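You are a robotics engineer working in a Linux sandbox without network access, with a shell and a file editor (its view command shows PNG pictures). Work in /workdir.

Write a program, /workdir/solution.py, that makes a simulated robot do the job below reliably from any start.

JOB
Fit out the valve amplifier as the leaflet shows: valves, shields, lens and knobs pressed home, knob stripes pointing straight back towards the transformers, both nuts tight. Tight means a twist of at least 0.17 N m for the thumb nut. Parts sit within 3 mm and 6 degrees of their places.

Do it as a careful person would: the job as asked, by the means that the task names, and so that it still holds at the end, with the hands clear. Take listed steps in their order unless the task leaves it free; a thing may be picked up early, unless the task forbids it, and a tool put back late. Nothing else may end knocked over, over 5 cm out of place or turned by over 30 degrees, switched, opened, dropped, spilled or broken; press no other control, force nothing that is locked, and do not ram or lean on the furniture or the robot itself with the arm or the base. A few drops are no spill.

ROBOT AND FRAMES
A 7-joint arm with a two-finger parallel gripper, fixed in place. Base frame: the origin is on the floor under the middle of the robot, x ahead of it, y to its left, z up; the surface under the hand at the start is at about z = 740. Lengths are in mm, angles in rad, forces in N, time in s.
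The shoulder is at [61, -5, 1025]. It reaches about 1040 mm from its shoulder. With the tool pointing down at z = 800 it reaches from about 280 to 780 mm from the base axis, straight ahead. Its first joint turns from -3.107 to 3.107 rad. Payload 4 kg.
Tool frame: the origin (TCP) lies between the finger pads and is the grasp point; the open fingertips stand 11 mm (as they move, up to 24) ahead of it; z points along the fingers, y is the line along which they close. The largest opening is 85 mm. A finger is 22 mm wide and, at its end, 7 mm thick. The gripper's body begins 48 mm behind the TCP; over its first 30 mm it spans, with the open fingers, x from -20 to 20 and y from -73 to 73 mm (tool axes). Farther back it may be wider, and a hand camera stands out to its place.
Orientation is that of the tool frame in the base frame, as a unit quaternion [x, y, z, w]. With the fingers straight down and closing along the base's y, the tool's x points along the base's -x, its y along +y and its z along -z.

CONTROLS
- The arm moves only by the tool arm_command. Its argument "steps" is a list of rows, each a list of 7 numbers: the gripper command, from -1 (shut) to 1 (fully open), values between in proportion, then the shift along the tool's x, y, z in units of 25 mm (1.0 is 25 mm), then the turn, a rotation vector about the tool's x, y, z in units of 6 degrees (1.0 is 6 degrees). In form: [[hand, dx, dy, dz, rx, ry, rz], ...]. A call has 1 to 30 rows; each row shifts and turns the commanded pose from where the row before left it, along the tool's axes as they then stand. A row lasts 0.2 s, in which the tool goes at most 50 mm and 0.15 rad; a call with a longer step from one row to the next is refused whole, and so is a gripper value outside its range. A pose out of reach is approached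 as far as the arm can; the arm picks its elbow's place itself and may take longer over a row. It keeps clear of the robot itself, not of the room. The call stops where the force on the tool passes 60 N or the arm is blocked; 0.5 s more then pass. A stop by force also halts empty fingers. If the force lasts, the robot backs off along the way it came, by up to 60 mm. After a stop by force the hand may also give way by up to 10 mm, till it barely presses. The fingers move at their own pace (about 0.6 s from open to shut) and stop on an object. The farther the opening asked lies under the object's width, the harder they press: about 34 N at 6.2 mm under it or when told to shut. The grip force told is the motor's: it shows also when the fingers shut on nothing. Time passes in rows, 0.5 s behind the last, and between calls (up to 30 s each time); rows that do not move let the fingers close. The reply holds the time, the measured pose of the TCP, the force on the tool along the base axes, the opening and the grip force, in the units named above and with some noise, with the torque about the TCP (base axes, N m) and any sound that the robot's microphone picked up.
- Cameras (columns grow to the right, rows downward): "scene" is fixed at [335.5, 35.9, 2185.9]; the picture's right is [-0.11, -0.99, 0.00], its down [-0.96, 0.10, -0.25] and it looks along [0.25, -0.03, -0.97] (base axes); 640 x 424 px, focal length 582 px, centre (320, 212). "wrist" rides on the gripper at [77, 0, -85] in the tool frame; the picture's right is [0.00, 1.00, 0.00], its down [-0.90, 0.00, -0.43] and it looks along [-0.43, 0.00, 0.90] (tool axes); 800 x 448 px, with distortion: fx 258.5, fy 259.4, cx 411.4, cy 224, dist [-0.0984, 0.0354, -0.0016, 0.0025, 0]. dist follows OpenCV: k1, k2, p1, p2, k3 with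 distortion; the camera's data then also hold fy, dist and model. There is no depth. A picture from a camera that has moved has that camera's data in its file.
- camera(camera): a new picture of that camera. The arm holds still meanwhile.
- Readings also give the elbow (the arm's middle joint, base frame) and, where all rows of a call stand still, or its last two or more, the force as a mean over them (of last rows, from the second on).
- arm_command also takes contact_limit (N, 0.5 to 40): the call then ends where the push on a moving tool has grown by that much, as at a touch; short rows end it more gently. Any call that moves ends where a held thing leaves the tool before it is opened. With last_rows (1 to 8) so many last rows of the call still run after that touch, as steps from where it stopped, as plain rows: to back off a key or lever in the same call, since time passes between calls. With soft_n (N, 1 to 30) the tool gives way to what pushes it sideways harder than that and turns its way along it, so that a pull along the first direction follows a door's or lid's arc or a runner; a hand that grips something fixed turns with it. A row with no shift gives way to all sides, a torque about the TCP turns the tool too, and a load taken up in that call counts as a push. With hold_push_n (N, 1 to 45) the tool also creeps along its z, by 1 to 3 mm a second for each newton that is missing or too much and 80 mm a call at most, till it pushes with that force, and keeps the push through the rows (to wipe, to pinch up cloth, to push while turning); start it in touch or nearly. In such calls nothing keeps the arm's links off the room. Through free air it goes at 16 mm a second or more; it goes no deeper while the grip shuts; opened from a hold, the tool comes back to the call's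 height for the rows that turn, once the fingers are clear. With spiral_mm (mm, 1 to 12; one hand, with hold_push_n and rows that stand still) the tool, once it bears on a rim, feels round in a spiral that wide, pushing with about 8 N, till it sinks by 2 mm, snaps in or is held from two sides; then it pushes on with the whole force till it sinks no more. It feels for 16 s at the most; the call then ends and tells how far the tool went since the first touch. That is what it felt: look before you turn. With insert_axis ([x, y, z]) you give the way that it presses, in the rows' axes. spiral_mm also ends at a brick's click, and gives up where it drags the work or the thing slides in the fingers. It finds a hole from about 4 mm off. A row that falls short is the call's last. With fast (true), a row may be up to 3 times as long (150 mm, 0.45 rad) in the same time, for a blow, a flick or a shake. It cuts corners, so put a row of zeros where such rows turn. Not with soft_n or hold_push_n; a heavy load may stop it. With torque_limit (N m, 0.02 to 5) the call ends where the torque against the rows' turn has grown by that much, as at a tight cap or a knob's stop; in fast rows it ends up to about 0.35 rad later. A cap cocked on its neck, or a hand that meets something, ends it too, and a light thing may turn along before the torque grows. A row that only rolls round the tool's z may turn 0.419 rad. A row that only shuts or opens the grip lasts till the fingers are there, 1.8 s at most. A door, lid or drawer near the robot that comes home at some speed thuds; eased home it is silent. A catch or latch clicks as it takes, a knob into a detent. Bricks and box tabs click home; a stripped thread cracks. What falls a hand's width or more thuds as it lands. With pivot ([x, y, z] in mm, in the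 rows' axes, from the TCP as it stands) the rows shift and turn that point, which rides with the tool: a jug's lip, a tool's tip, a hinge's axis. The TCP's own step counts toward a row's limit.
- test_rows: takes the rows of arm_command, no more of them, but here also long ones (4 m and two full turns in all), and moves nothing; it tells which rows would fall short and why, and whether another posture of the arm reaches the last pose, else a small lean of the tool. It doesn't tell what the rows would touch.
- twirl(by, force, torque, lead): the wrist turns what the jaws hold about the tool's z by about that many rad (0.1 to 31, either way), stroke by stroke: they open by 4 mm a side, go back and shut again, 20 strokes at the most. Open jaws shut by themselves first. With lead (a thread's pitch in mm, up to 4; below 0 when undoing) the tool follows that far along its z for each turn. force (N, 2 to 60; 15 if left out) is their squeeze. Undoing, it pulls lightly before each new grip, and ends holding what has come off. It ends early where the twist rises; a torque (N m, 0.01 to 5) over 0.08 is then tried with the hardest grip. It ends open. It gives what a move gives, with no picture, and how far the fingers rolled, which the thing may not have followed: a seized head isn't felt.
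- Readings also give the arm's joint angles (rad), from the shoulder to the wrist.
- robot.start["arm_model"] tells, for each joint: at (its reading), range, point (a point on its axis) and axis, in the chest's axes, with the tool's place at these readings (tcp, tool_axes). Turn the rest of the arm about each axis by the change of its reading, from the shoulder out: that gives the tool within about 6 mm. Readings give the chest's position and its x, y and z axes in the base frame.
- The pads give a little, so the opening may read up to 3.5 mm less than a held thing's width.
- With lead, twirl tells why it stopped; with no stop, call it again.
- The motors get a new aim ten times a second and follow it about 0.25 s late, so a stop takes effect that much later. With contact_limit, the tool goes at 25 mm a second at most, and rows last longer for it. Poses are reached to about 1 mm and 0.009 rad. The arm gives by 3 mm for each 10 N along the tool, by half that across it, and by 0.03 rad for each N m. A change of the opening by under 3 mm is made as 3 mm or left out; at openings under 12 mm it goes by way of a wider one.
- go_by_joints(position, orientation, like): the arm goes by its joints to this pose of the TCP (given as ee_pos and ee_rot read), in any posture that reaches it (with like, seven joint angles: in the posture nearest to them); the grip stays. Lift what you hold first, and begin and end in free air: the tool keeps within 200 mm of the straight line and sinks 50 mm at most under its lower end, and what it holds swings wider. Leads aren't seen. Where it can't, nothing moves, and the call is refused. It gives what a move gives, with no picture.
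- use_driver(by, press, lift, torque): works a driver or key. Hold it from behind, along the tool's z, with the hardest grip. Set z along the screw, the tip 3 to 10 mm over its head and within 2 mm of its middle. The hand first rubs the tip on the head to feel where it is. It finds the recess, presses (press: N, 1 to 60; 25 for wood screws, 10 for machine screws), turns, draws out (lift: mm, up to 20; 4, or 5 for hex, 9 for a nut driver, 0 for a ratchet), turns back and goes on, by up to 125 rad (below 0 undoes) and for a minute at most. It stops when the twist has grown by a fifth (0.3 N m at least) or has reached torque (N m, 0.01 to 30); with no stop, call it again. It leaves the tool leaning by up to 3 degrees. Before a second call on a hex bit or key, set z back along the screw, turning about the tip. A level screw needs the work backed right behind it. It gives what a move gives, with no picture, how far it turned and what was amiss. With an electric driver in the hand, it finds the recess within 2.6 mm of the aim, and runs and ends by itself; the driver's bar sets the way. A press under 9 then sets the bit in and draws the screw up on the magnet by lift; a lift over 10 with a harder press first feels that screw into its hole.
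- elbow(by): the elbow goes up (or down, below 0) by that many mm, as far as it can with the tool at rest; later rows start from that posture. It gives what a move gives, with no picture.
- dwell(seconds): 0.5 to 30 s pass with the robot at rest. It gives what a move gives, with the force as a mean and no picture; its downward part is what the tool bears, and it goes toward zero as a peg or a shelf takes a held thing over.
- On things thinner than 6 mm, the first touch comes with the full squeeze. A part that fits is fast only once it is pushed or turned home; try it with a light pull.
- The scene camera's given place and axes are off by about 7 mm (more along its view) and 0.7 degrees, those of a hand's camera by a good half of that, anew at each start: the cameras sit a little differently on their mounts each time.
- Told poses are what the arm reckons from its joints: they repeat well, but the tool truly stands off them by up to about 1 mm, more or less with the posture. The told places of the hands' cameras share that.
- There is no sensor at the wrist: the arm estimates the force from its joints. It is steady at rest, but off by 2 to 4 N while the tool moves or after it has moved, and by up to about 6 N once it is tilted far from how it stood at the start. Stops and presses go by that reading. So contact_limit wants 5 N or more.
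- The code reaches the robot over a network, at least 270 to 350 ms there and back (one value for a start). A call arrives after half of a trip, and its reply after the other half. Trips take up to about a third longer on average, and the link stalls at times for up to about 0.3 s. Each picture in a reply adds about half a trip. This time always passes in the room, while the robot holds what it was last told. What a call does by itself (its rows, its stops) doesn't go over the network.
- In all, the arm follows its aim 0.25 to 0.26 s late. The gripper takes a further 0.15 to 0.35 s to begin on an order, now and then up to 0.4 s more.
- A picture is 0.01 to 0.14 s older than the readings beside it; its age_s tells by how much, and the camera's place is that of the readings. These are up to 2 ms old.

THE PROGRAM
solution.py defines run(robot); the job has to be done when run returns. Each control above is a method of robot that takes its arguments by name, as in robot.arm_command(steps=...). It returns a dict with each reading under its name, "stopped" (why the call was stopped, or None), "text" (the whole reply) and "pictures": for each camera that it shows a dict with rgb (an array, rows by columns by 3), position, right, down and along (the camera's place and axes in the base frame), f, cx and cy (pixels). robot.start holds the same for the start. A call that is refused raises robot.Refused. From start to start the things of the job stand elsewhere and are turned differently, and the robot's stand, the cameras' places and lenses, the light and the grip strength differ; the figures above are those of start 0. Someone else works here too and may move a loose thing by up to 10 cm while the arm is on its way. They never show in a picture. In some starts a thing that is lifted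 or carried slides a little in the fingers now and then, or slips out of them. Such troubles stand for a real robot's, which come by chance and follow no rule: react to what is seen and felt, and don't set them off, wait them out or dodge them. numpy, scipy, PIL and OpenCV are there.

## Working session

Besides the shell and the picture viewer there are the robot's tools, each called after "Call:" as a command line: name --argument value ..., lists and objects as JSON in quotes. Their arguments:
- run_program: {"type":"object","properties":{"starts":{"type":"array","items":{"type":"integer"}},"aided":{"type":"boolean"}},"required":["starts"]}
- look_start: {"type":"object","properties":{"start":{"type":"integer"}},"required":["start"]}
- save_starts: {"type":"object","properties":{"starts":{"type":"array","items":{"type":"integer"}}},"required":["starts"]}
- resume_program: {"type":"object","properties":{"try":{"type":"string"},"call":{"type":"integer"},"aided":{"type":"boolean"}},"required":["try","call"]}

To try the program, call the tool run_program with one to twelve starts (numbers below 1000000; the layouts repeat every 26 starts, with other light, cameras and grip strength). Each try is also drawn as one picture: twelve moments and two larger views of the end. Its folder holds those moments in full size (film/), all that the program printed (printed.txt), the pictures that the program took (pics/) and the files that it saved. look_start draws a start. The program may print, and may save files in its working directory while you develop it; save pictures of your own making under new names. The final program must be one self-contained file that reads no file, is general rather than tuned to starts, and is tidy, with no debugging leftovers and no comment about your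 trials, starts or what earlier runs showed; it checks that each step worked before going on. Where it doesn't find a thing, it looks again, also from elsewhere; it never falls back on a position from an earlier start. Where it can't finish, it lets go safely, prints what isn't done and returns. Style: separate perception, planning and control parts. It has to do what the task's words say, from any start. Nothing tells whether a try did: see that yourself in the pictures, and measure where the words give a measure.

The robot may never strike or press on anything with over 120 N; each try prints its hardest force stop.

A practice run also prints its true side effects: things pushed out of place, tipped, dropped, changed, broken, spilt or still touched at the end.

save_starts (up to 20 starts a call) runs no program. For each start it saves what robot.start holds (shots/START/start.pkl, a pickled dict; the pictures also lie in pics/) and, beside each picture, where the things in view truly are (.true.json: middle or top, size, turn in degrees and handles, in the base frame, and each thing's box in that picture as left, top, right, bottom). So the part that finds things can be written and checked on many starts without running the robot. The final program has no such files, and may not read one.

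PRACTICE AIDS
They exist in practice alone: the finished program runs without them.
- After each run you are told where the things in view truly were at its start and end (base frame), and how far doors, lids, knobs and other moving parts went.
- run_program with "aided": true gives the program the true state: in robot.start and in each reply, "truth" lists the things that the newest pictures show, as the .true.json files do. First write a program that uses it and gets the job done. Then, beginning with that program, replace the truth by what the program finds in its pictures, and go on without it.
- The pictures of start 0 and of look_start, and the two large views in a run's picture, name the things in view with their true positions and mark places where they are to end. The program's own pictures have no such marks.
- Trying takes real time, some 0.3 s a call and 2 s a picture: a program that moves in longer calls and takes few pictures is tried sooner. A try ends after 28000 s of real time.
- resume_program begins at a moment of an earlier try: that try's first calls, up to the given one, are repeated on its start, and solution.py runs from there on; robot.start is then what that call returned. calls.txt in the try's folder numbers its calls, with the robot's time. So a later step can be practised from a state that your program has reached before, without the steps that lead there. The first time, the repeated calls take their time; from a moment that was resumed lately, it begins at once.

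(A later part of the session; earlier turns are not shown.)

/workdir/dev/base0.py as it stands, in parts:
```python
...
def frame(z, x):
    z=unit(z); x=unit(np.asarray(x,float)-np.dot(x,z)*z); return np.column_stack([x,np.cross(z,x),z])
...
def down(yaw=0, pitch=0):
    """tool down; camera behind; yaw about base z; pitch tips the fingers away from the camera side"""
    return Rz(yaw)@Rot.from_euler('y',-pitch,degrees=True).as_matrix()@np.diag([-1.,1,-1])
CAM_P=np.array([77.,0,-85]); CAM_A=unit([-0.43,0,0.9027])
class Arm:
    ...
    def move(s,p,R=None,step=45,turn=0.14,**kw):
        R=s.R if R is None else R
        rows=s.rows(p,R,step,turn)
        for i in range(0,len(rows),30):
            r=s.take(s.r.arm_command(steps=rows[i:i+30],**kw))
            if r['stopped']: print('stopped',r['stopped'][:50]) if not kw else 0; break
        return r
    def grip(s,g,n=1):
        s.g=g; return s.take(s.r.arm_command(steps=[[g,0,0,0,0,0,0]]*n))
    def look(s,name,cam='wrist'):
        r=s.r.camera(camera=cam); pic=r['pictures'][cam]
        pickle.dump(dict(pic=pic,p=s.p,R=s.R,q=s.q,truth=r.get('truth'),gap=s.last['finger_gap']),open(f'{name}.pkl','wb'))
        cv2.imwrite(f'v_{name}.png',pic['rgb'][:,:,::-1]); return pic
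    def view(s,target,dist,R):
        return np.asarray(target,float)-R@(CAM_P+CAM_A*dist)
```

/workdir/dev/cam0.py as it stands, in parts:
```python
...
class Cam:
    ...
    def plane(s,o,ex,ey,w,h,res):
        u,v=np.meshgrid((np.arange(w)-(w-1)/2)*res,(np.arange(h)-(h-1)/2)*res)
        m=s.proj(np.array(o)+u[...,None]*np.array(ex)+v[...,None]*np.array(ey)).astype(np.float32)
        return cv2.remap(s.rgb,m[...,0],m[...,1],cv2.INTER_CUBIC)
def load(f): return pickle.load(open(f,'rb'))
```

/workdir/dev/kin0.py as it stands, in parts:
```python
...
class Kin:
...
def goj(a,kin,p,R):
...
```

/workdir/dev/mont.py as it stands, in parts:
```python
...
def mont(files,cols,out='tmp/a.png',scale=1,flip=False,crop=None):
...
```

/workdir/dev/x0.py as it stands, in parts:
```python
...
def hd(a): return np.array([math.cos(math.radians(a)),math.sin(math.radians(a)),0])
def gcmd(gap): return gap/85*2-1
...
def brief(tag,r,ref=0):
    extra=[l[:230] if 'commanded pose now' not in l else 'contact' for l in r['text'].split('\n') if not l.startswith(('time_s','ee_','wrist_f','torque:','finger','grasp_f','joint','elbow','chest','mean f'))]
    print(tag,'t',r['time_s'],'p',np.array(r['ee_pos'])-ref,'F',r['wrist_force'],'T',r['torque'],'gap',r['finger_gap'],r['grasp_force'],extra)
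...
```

View /workdir/tmp/a.png

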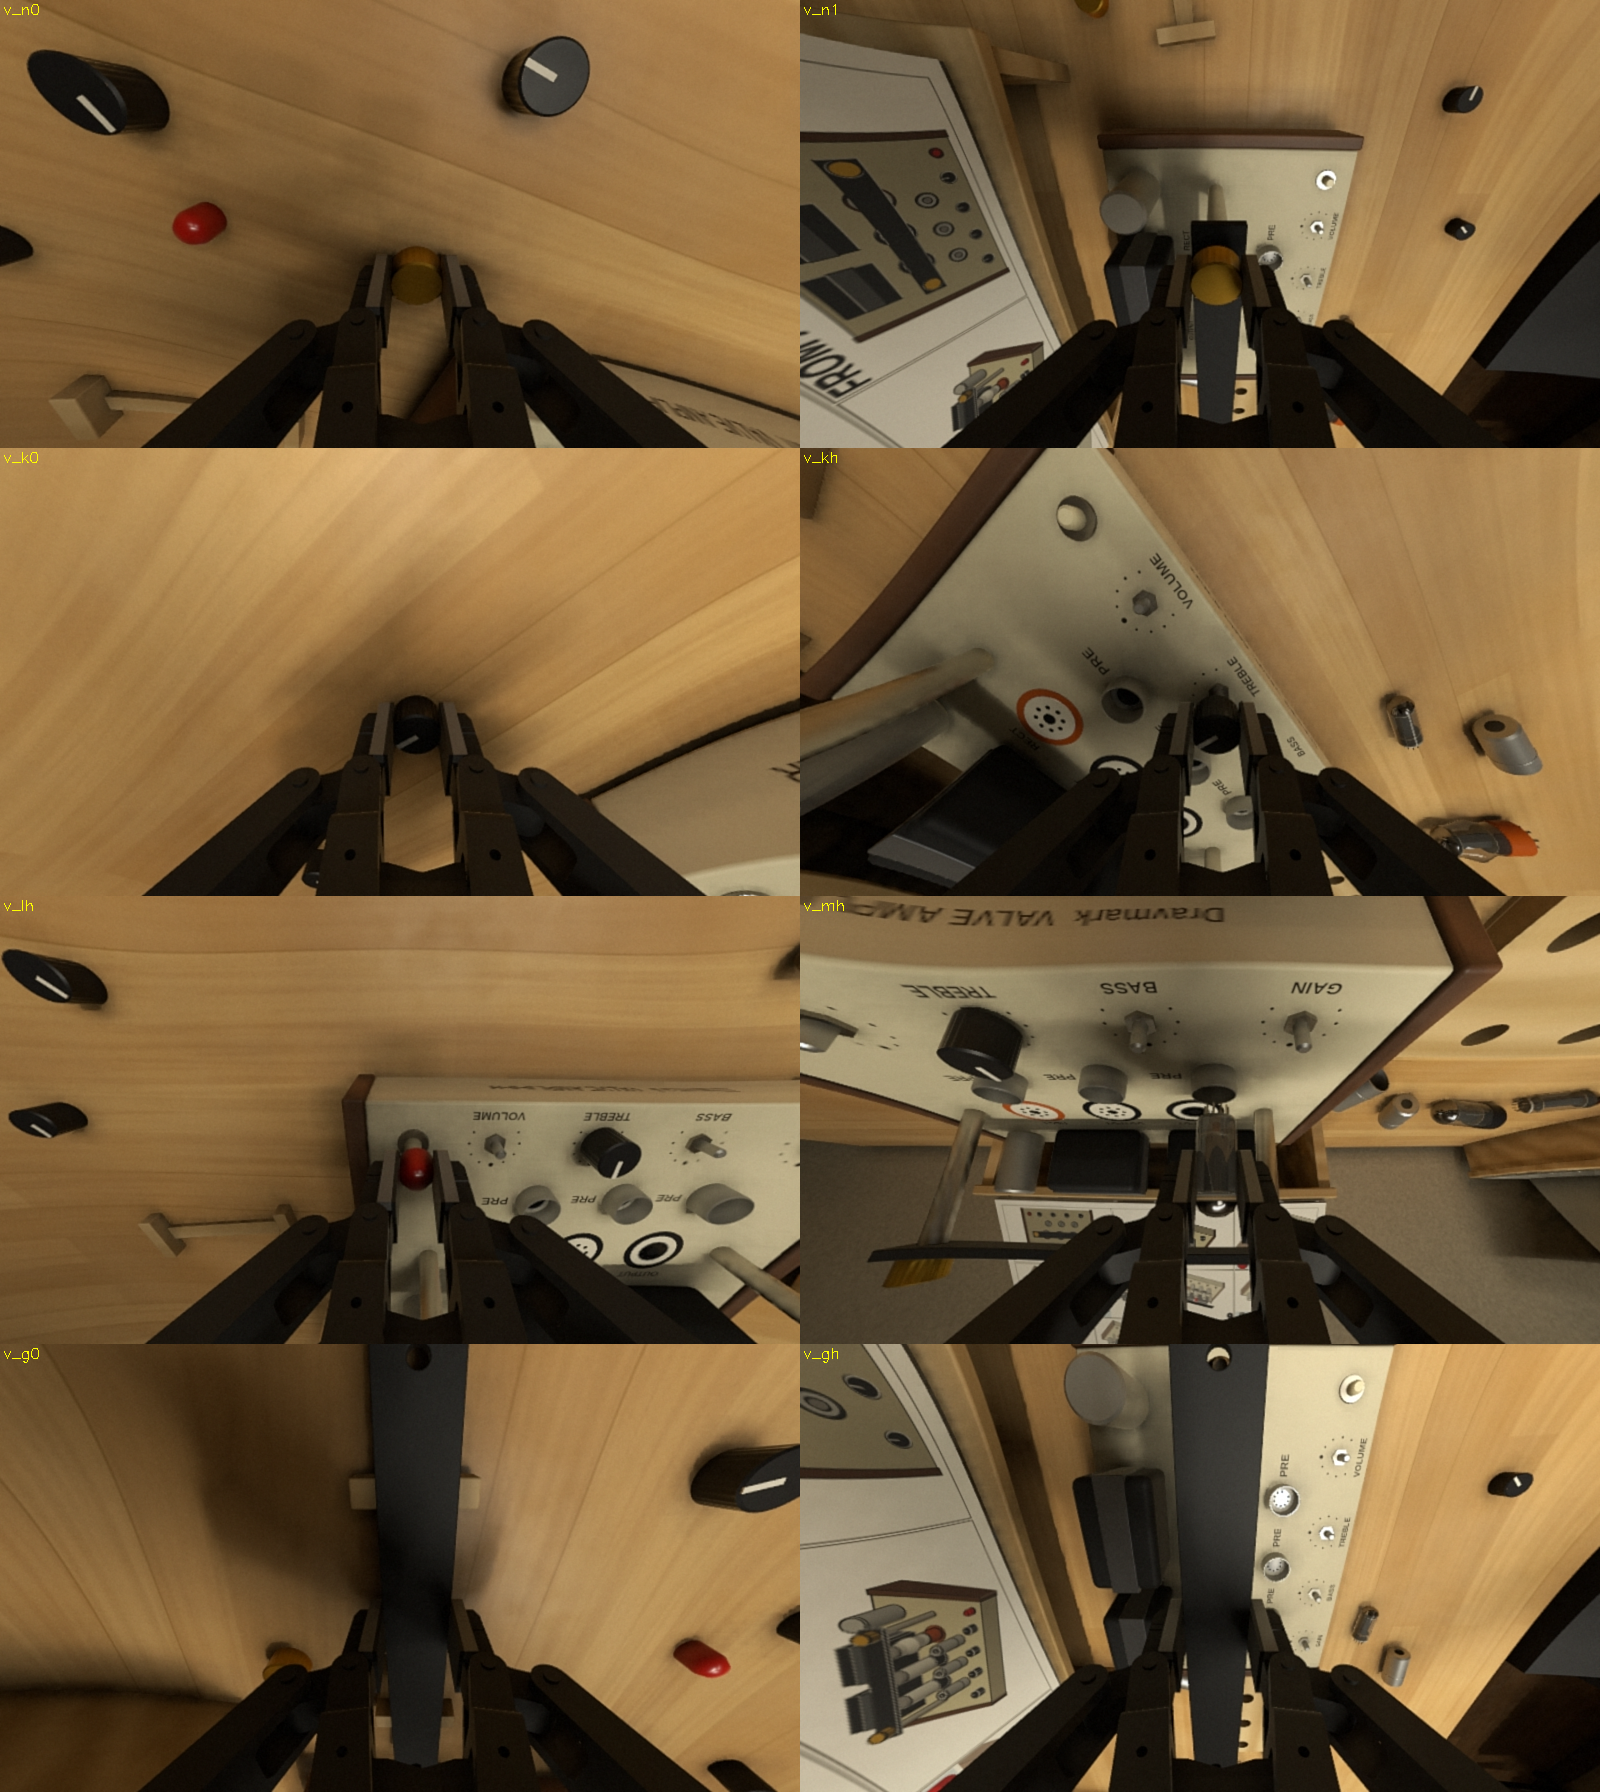

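```bash
cd /workdir; cat > dev/e8.py <<'EOF'
def run(robot):
    a=Arm(robot); k=Kin(robot.start); pic=robot.start['pictures']['scene']
    al=np.array(pic['along']); c=np.array(pic['position'])+al*520
    yaw=math.degrees(math.atan2(al[1],al[0])); dn=np.array(pic['down']); rt=np.array(pic['right'])
    for n,R in (('side',frame(dn,-rt)),('back',frame(dn,al)),('front',frame(dn,-al))):
        goj(a,k,c+dn*75,R)
        for g in ((85,40,20) if n!='front' else (30,)):
            if n=='side' and g==40: continue
            a.grip(gcmd(g),3); a.look(f'{n}{g}','scene')
EOF
cat dev/base0.py dev/kin0.py dev/x0.py dev/e8.py > solution.py
```

```text
(no output)
```

Call:
run_program --starts '[3]'

```text
start 3: the program ran to its end; ended at 47 s after 15 calls; force stops 0; side effects: none; picture: runs/012_start3/film.png
truly, at the start (base frame, mm): valve amplifier middle [675.0, -60.0, 821.0], turned -90.0 degrees; valve guard middle [778.0, -416.0, 757.0], turned -92.0 degrees; small valve middle [533.0, 168.0, 750.0], turned 11.0 degrees; small valve middle [618.0, 392.0, 750.0], turned -129.0 degrees; small valve middle [742.0, 312.0, 750.0], turned 143.0 degrees; output valve middle [834.0, 396.0, 755.0], turned 115.0 degrees; output valve middle [776.0, 181.0, 755.0], turned -96.0 degrees; rectifier valve middle [451.0, 279.0, 758.0], turned 25.0 degrees; valve shield middle [786.0, 274.0, 754.0], turned -40.0 degrees; valve shield middle [448.0, 92.0, 754.0], turned -114.0 degrees; valve shield middle [463.0, 24.0, 754.0], turned 16.0 degrees; amplifier knob middle [493.0, -151.0, 748.0], turned -172.0 degrees; amplifier knob middle [606.0, -313.0, 748.0], turned -117.0 degrees; amplifier knob middle [666.0, -374.0, 748.0], turned -171.0 degrees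; amplifier knob middle [686.0, -443.0, 748.0], turned -86.0 degrees; lamp lens middle [609.0, -497.0, 748.0], turned 84.0 degrees
truly, at the end (base frame, mm): valve amplifier middle [675.0, -60.0, 821.0], turned -90.0 degrees; valve guard middle [778.0, -416.0, 757.0], turned -92.0 degrees; small valve middle [533.0, 168.0, 750.0], turned 11.0 degrees; small valve middle [618.0, 392.0, 750.0], turned -129.0 degrees; small valve middle [742.0, 312.0, 750.0], turned 143.0 degrees; output valve middle [834.0, 396.0, 755.0], turned 115.0 degrees; output valve middle [776.0, 181.0, 755.0], turned -96.0 degrees; rectifier valve middle [451.0, 279.0, 758.0], turned 25.0 degrees; valve shield middle [786.0, 274.0, 754.0], turned -40.0 degrees; valve shield middle [448.0, 92.0, 754.0], turned -114.0 degrees; valve shield middle [463.0, 24.0, 754.0], turned 16.0 degrees; amplifier knob middle [493.0, -151.0, 748.0], turned -172.0 degrees; amplifier knob middle [606.0, -313.0, 748.0], turned -117.0 degrees; amplifier knob middle [666.0, -374.0, 748.0], turned -171.0 degrees; amplifier knob middle [686.0, -443.0, 748.0], turned -86.0 degrees; lamp lens middle [609.0, -497.0, 748.0], turned 84.0 degrees
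```

```bash
cd /workdir; cat > dev/m4.py <<'EOF'
from dev.cam0 import *
from dev.mont import mont
import glob
d=sorted(glob.glob('runs/*_start3/'))[-1]
ims=[]
for n in 'side85 side20 back85 back40 back20 front30'.split():
    D=load(d+n+'.pkl'); cam=Cam(D['pic']); R=D['R']; ex=R[:,0] if 'side' in n else R[:,1]
    res=.5; W,H=480,600
    im=cam.plane(D['p']-R[:,2]*100,ex,R[:,2],W,H,res)[...,::-1]
    im=(255*(im/255.)**.5).astype(np.uint8).copy()
    for k in range(-240,121,10):
        L=14 if k%50==0 else 6
        p=int(W/2+k/res); q=int(H/2+(k+100)/res)
        cv2.line(im,(p,H),(p,H-L),(0,0,255)); cv2.line(im,(0,q),(L,q),(0,0,255))
        if k%50==0:
            cv2.putText(im,str(k),(p-8,H-16),0,.4,(255,0,0)); cv2.putText(im,str(k),(16,q+4),0,.4,(255,0,0))
        if k%10==0 and 0<=p<W: im[(H//2+200)%20::20,p]=(0,0,255) if k%50 else (0,255,0)
    ims.append(im)
mont(ims,3)
EOF
python3 -m dev.m4
```

```text
(no output)
```

View /workdir/tmp/a.png

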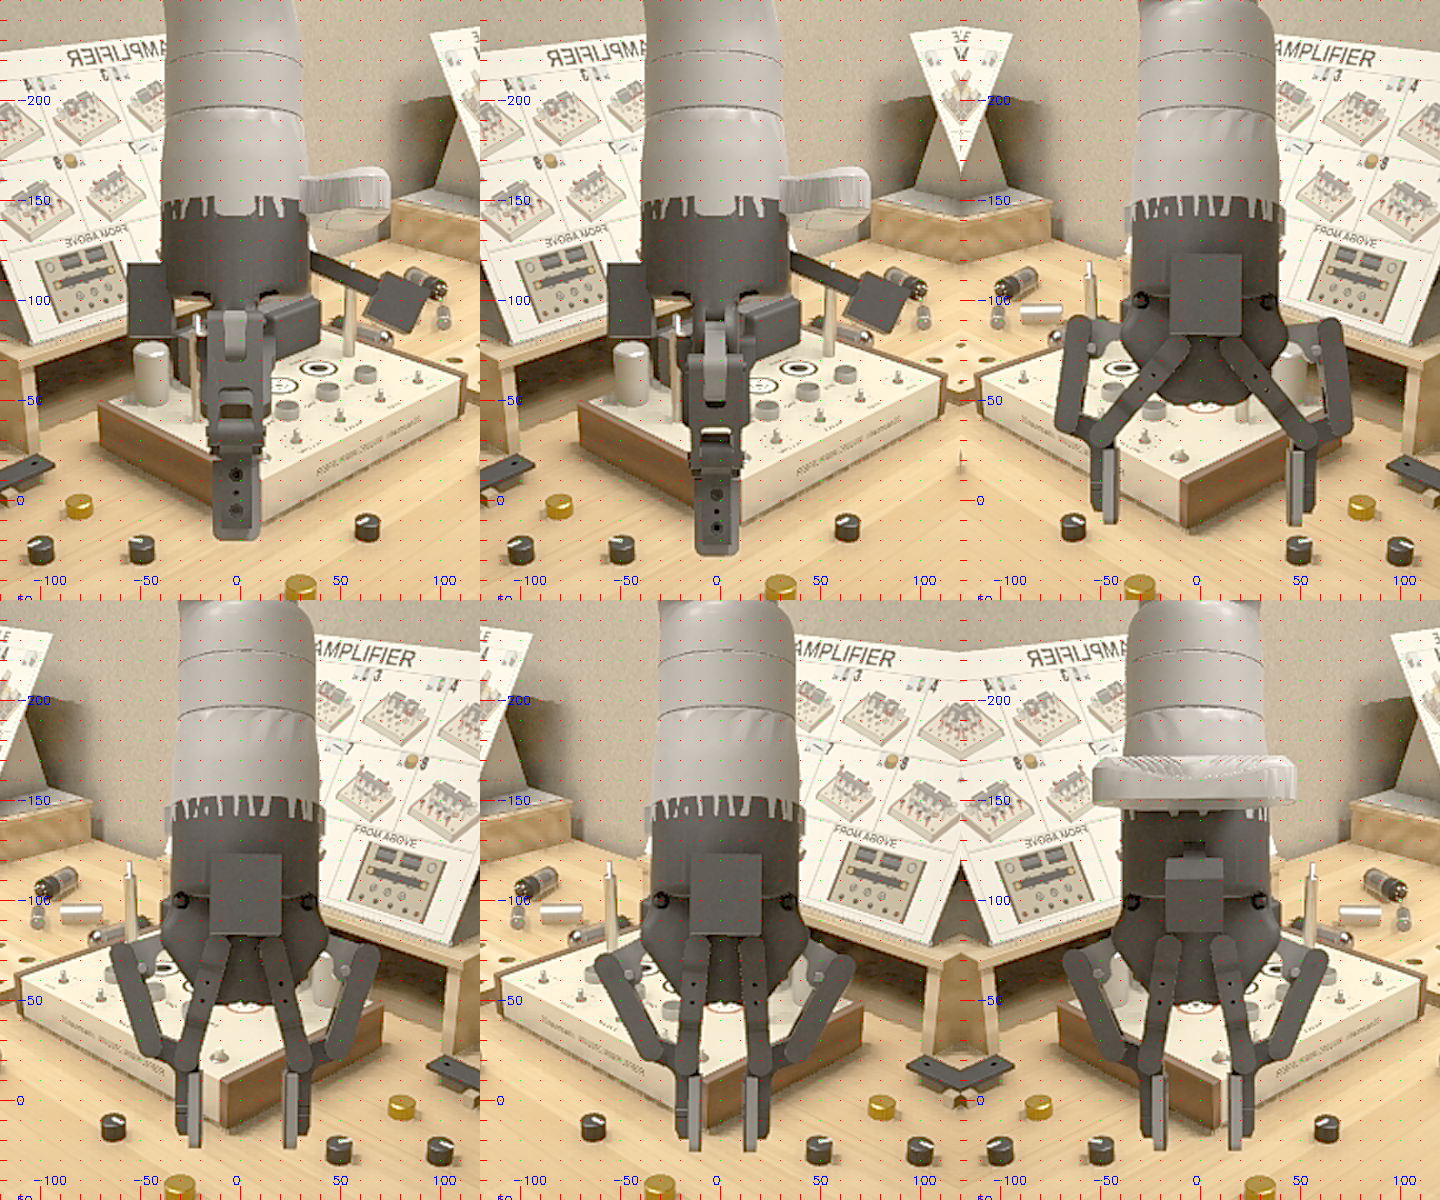

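```bash
cd /workdir
cat > dev/e9.py <<'EOF'
def run(robot):
    a=Arm(robot); k=Kin(robot.start)
    c=np.array([t for t in robot.start['truth'] if t['name']=='valve amplifier'][0]['centre']); b=math.degrees(math.atan2(c[1],c[0])); c[2]=792
    i=0
    for r,bs in ((400,(-36,0,36)),(570,(45,15,-15,-45)),(740,(-42,-21,0,21,42))):
        for d in bs:
            R=down(b+d+180,-25); p=hd(b+d)*r+Z*1080-R@CAM_P
            if i==0: goj(a,k,p,R)
            else: a.move(p,R)
            if a.last['stopped'] or np.linalg.norm(a.p-p)>3: brief('x',a.last,p)
            a.look(f's{i}'); i+=1
    for d,pitch,dist in ((180,-25,255),(290,-10,260),(70,-10,260),(20,25,270)):
        R=down(b+d,pitch); p=a.view(c-hd(b)*30,dist,R); p[2]=max(p[2],945)
        goj(a,k,p,R); a.look(f's{i}'); i+=1
EOF
cat dev/base0.py dev/kin0.py dev/x0.py dev/e9.py > solution.py; sed -i "s/cv2.imwrite(f'v_{name}.png',pic\['rgb'\]\[:,:,::-1\]); return pic/return pic/" solution.py
```

```text
(no output)
```

Call:
run_program --starts '[2,17,23,24]' --aided true

```text
start 2: the program ran to its end; ended at 74 s after 32 calls; force stops 0; side effects: none; picture: runs/013_start2/film.png
truly, at the start (base frame, mm): valve amplifier middle [675.0, -60.0, 821.0], turned -90.0 degrees; valve guard middle [681.0, -428.0, 757.0], turned -113.0 degrees; small valve middle [352.0, 49.0, 750.0], turned 140.0 degrees; small valve middle [523.0, 6.0, 750.0], turned -86.0 degrees; small valve middle [673.0, 253.0, 773.0], turned 178.0 degrees; output valve middle [901.0, 331.0, 755.0], turned -17.0 degrees; output valve middle [389.0, 98.0, 755.0], turned -169.0 degrees; rectifier valve middle [720.0, 409.0, 758.0], turned 57.0 degrees; valve shield middle [794.0, 227.0, 754.0], turned 84.0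 degrees; valve shield middle [472.0, 126.0, 754.0], turned -37.0 degrees; valve shield middle [374.0, -11.0, 754.0], turned 15.0 degrees; amplifier knob middle [411.0, -156.0, 748.0], turned 145.0 degrees; amplifier knob middle [509.0, -333.0, 748.0], turned -116.0 degrees; amplifier knob middle [548.0, -279.0, 748.0], turned -95.0 degrees; amplifier knob middle [566.0, -367.0, 748.0], turned -18.0 degrees; lamp lens middle [589.0, -408.0, 748.0], turned -102.0 degrees
truly, at the end (base frame, mm): valve amplifier middle [675.0, -60.0, 821.0], turned -90.0 degrees; valve guard middle [681.0, -428.0, 757.0], turned -113.0 degrees; small valve middle [352.0, 49.0, 750.0], turned 140.0 degrees; small valve middle [523.0, 6.0, 750.0], turned -86.0 degrees; small valve middle [673.0, 253.0, 773.0], turned 178.0 degrees; output valve middle [901.0, 331.0, 755.0], turned -17.0 degrees; output valve middle [389.0, 98.0, 755.0], turned -169.0 degrees; rectifier valve middle [720.0, 409.0, 758.0], turned 57.0 degrees; valve shield middle [794.0, 227.0, 754.0], turned 84.0 degrees; valve shield middle [472.0, 126.0, 754.0], turned -37.0 degrees; valve shield middle [374.0, -11.0, 754.0], turned 15.0 degrees; amplifier knob middle [411.0, -156.0, 748.0], turned 145.0 degrees; amplifier knob middle [509.0, -333.0, 748.0], turned -116.0 degrees; amplifier knob middle [548.0, -279.0, 748.0], turned -95.0 degrees; amplifier knob middle [566.0, -367.0, 748.0], turned -18.0 degrees; lamp lens middle [589.0, -408.0, 748.0], turned -102.0 degrees
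x t 27.5 p [38.7 56.7  1.5] F [0.9, -0.2, 0.7] T [0.28, 0.28, -0.04] gap 85.2 0.1 ['out of reach, approached as far as the arm can: row 6 (row 6: joint 1 at its end (1 is at the shoulder); short by 29.0 mm and 0.052 rad)']
x t 29.0 p [-96.7 162.6   2.4] F [0.2, 0.2, 1.2] T [0.23, 0.23, 0.01] gap 85.2 0.1 ['out of reach, approached as far as the arm can: row 1 (row 1: joint 1 at its end (1 is at the shoulder); short by 37.0 mm and 0.017 rad)']

start 17: the program ran to its end; ended at 67 s after 32 calls; force stops 0; side effects: none; picture: runs/013_start17/film.png
truly, at the start (base frame, mm): valve amplifier middle [675.0, -110.0, 821.0], turned -90.0 degrees; valve guard middle [718.0, -422.0, 757.0], turned -86.0 degrees; small valve middle [504.0, -46.0, 750.0], turned 45.0 degrees; small valve middle [712.0, 127.0, 750.0], turned 139.0 degrees; small valve middle [519.0, 309.0, 750.0], turned 149.0 degrees; output valve middle [781.0, 124.0, 755.0], turned 67.0 degrees; output valve middle [521.0, 36.0, 755.0], turned 134.0 degrees; rectifier valve middle [514.0, 206.0, 761.0], turned -95.0 degrees; valve shield middle [796.0, 250.0, 754.0], turned -54.0 degrees; valve shield middle [765.0, 179.0, 754.0], turned 113.0 degrees; valve shield middle [874.0, 215.0, 754.0], turned 177.0 degrees; amplifier knob middle [579.0, -319.0, 748.0], turned -70.0 degrees; amplifier knob middle [568.0, -379.0, 748.0], turned 50.0 degrees; amplifier knob middle [644.0, -429.0, 748.0], turned -82.0 degrees; amplifier knob middle [564.0, -503.0, 748.0], turned -8.0 degrees; lamp lens middle [592.0, -448.0, 748.0], turned -135.0 degrees
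truly, at the end (base frame, mm): valve amplifier middle [675.0, -110.0, 821.0], turned -90.0 degrees; valve guard middle [718.0, -422.0, 757.0], turned -86.0 degrees; small valve middle [504.0, -46.0, 750.0], turned 45.0 degrees; small valve middle [712.0, 127.0, 750.0], turned 139.0 degrees; small valve middle [519.0, 309.0, 750.0], turned 149.0 degrees; output valve middle [781.0, 124.0, 755.0], turned 67.0 degrees; output valve middle [521.0, 36.0, 755.0], turned 134.0 degrees; rectifier valve middle [514.0, 206.0, 761.0], turned -95.0 degrees; valve shield middle [796.0, 250.0, 754.0], turned -54.0 degrees; valve shield middle [765.0, 179.0, 754.0], turned 113.0 degrees; valve shield middle [874.0, 215.0, 754.0], turned 177.0 degrees; amplifier knob middle [579.0, -319.0, 748.0], turned -70.0 degrees; amplifier knob middle [568.0, -379.0, 748.0], turned 50.0 degrees; amplifier knob middle [644.0, -429.0, 748.0], turned -82.0 degrees; amplifier knob middle [564.0, -503.0, 748.0], turned -8.0 degrees; lamp lens middle [592.0, -448.0, 748.0], turned -135.0 degrees

start 23: the program ran to its end; ended at 74 s after 32 calls; force stops 0; side effects: none; picture: runs/013_start23/film.png
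truly, at the start (base frame, mm): valve amplifier middle [704.0, 5.0, 821.0], turned 6.0 degrees; valve guard middle [777.0, -268.0, 757.0], turned -113.0 degrees; small valve middle [740.0, 247.0, 772.0], turned 132.0 degrees; small valve middle [637.0, 232.0, 750.0], turned 164.0 degrees; output valve middle [766.0, 451.0, 755.0], turned 91.0 degrees; output valve middle [796.0, 225.0, 755.0], turned -164.0 degrees; rectifier valve middle [592.0, 450.0, 758.0], turned 140.0 degrees; valve shield middle [533.0, 316.0, 754.0], turned 177.0 degrees; valve shield middle [882.0, 288.0, 754.0], turned -31.0 degrees; valve shield middle [836.0, 353.0, 754.0], turned 5.0 degrees; amplifier knob middle [670.0, -231.0, 748.0], turned -85.0 degrees; amplifier knob middle [674.0, -182.0, 748.0], turned -132.0 degrees; amplifier knob middle [553.0, -292.0, 748.0], turned -52.0 degrees; amplifier knob middle [669.0, -495.0, 748.0], turned -56.0 degrees; lamp lens middle [639.0, -398.0, 748.0], turned -86.0 degrees; thumb nut middle [585.0, -220.0, 747.0], turned -87.0 degrees
truly, at the end (base frame, mm): valve amplifier middle [704.0, 5.0, 821.0], turned 6.0 degrees; valve guard middle [777.0, -268.0, 757.0], turned -113.0 degrees; small valve middle [740.0, 247.0, 772.0], turned 132.0 degrees; small valve middle [875.0, 224.0, 750.0], turned 49.0 degrees; small valve middle [637.0, 232.0, 750.0], turned 164.0 degrees; output valve middle [766.0, 451.0, 755.0], turned 91.0 degrees; output valve middle [796.0, 225.0, 755.0], turned -164.0 degrees; rectifier valve middle [592.0, 450.0, 758.0], turned 140.0 degrees; valve shield middle [533.0, 316.0, 754.0], turned 177.0 degrees; valve shield middle [882.0, 288.0, 754.0], turned -31.0 degrees; valve shield middle [836.0, 353.0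, 754.0], turned 5.0 degrees; amplifier knob middle [670.0, -231.0, 748.0], turned -85.0 degrees; amplifier knob middle [674.0, -182.0, 748.0], turned -132.0 degrees; amplifier knob middle [553.0, -292.0, 748.0], turned -52.0 degrees; amplifier knob middle [669.0, -495.0, 748.0], turned -56.0 degrees; lamp lens middle [639.0, -398.0, 748.0], turned -86.0 degrees

start 24: the program ran to its end; ended at 69 s after 32 calls; force stops 0; side effects: none; picture: runs/013_start24/film.png
truly, at the start (base frame, mm): valve amplifier middle [625.0, -260.0, 821.0], turned -90.0 degrees; valve guard middle [708.0, -596.0, 757.0], turned -97.0 degrees; small valve middle [752.0, -44.0, 750.0], turned 131.0 degrees; small valve middle [608.0, -61.0, 750.0], turned -106.0 degrees; small valve middle [497.0, 63.0, 750.0], turned -49.0 degrees; output valve middle [743.0, 24.0, 755.0], turned -103.0 degrees; output valve middle [463.0, 110.0, 755.0], turned -108.0 degrees; rectifier valve middle [409.0, -189.0, 758.0], turned -22.0 degrees; valve shield middle [719.0, 167.0, 754.0], turned -165.0 degrees; valve shield middle [448.0, 67.0, 754.0], turned 81.0 degrees; valve shield middle [436.0, -15.0, 754.0], turned 146.0 degrees; amplifier knob middle [524.0, -454.0, 748.0], turned -22.0 degrees; amplifier knob middle [441.0, -509.0, 748.0], turned -141.0 degrees; amplifier knob middle [637.0, -675.0, 748.0], turned -141.0 degrees; amplifier knob middle [513.0, -546.0, 748.0], turned -43.0 degrees; lamp lens middle [481.0, -698.0, 748.0], turned 152.0 degrees
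truly, at the end (base frame, mm): valve amplifier middle [625.0, -260.0, 821.0], turned -90.0 degrees; valve guard middle [708.0, -596.0, 757.0], turned -97.0 degrees; small valve middle [752.0, -44.0, 750.0], turned 131.0 degrees; small valve middle [608.0, -61.0, 750.0], turned -106.0 degrees; small valve middle [497.0, 63.0, 750.0], turned -49.0 degrees; output valve middle [743.0, 24.0, 755.0], turned -103.0 degrees; output valve middle [463.0, 110.0, 755.0], turned -108.0 degrees; rectifier valve middle [409.0, -189.0, 758.0], turned -22.0 degrees; valve shield middle [719.0, 167.0, 754.0], turned -165.0 degrees; valve shield middle [448.0, 67.0, 754.0], turned 81.0 degrees; valve shield middle [436.0, -15.0, 754.0], turned 146.0 degrees; amplifier knob middle [524.0, -454.0, 748.0], turned -22.0 degrees; amplifier knob middle [441.0, -509.0, 748.0], turned -141.0 degrees; amplifier knob middle [637.0, -675.0, 748.0], turned -141.0 degrees; amplifier knob middle [513.0, -546.0, 748.0], turned -43.0 degrees; lamp lens middle [481.0, -698.0, 748.0], turned 152.0 degrees
```

```bash
cd /workdir; ls runs; ls -la --time-style=full-iso runs/*_start{2,17,23,24}/{s0,s15}.pkl
```

```text
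002_start1
004_start0
005_start0
006_start3
007_start3
008_start3
009_start3
010_start7
011_start7
012_start3
013_start17
013_start2
013_start23
013_start24
-rw-r--r-- 1 agent agent 1078181 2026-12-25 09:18:20.723577707 +0000 runs/013_start17/s0.pkl
-rw-r--r-- 1 agent agent 1078181 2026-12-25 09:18:58.058590351 +0000 runs/013_start17/s15.pkl
-rw-r--r-- 1 agent agent 1078181 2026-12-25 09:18:20.333050215 +0000 runs/013_start2/s0.pkl
-rw-r--r-- 1 agent agent 1078181 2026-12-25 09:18:59.277051858 +0000 runs/013_start2/s15.pkl
-rw-r--r-- 1 agent agent 1078179 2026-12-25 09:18:21.545612615 +0000 runs/013_start23/s0.pkl
-rw-r--r-- 1 agent agent 1078181 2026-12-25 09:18:58.671343150 +0000 runs/013_start23/s15.pkl
-rw-r--r-- 1 agent agent 1078181 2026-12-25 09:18:20.745050232 +0000 runs/013_start24/s0.pkl
-rw-r--r-- 1 agent agent 1078181 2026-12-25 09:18:57.653051789 +0000 runs/013_start24/s15.pkl
```

```bash
cd /workdir; ls; ls dev runs; wc -l dev/*.py
```

```text
dev
pics
runs
shots
solution.py
start0
tmp
dev:
arm7.py
base0.py
cam0.py
e1.py
e2.py
e3.py
e4.py
e5.py
e6.py
e7.py
e8.py
e9.py
kin0.py
m1.py
m2.py
m3.py
m4.py
mont.py
x0.py

runs:
002_start1
004_start0
005_start0
006_start3
007_start3
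008_start3
009_start3
010_start7
011_start7
012_start3
013_start17
013_start2
013_start23
013_start24
    1 dev/arm7.py
   41 dev/base0.py
   24 dev/cam0.py
   25 dev/e1.py
   22 dev/e2.py
   18 dev/e3.py
   18 dev/e4.py
   20 dev/e5.py
   10 dev/e6.py
   31 dev/e7.py
    9 dev/e8.py
   14 dev/e9.py
   41 dev/kin0.py
   23 dev/m1.py
   45 dev/m2.py
   18 dev/m3.py
   19 dev/m4.py
   14 dev/mont.py
   45 dev/x0.py
  438 total
```

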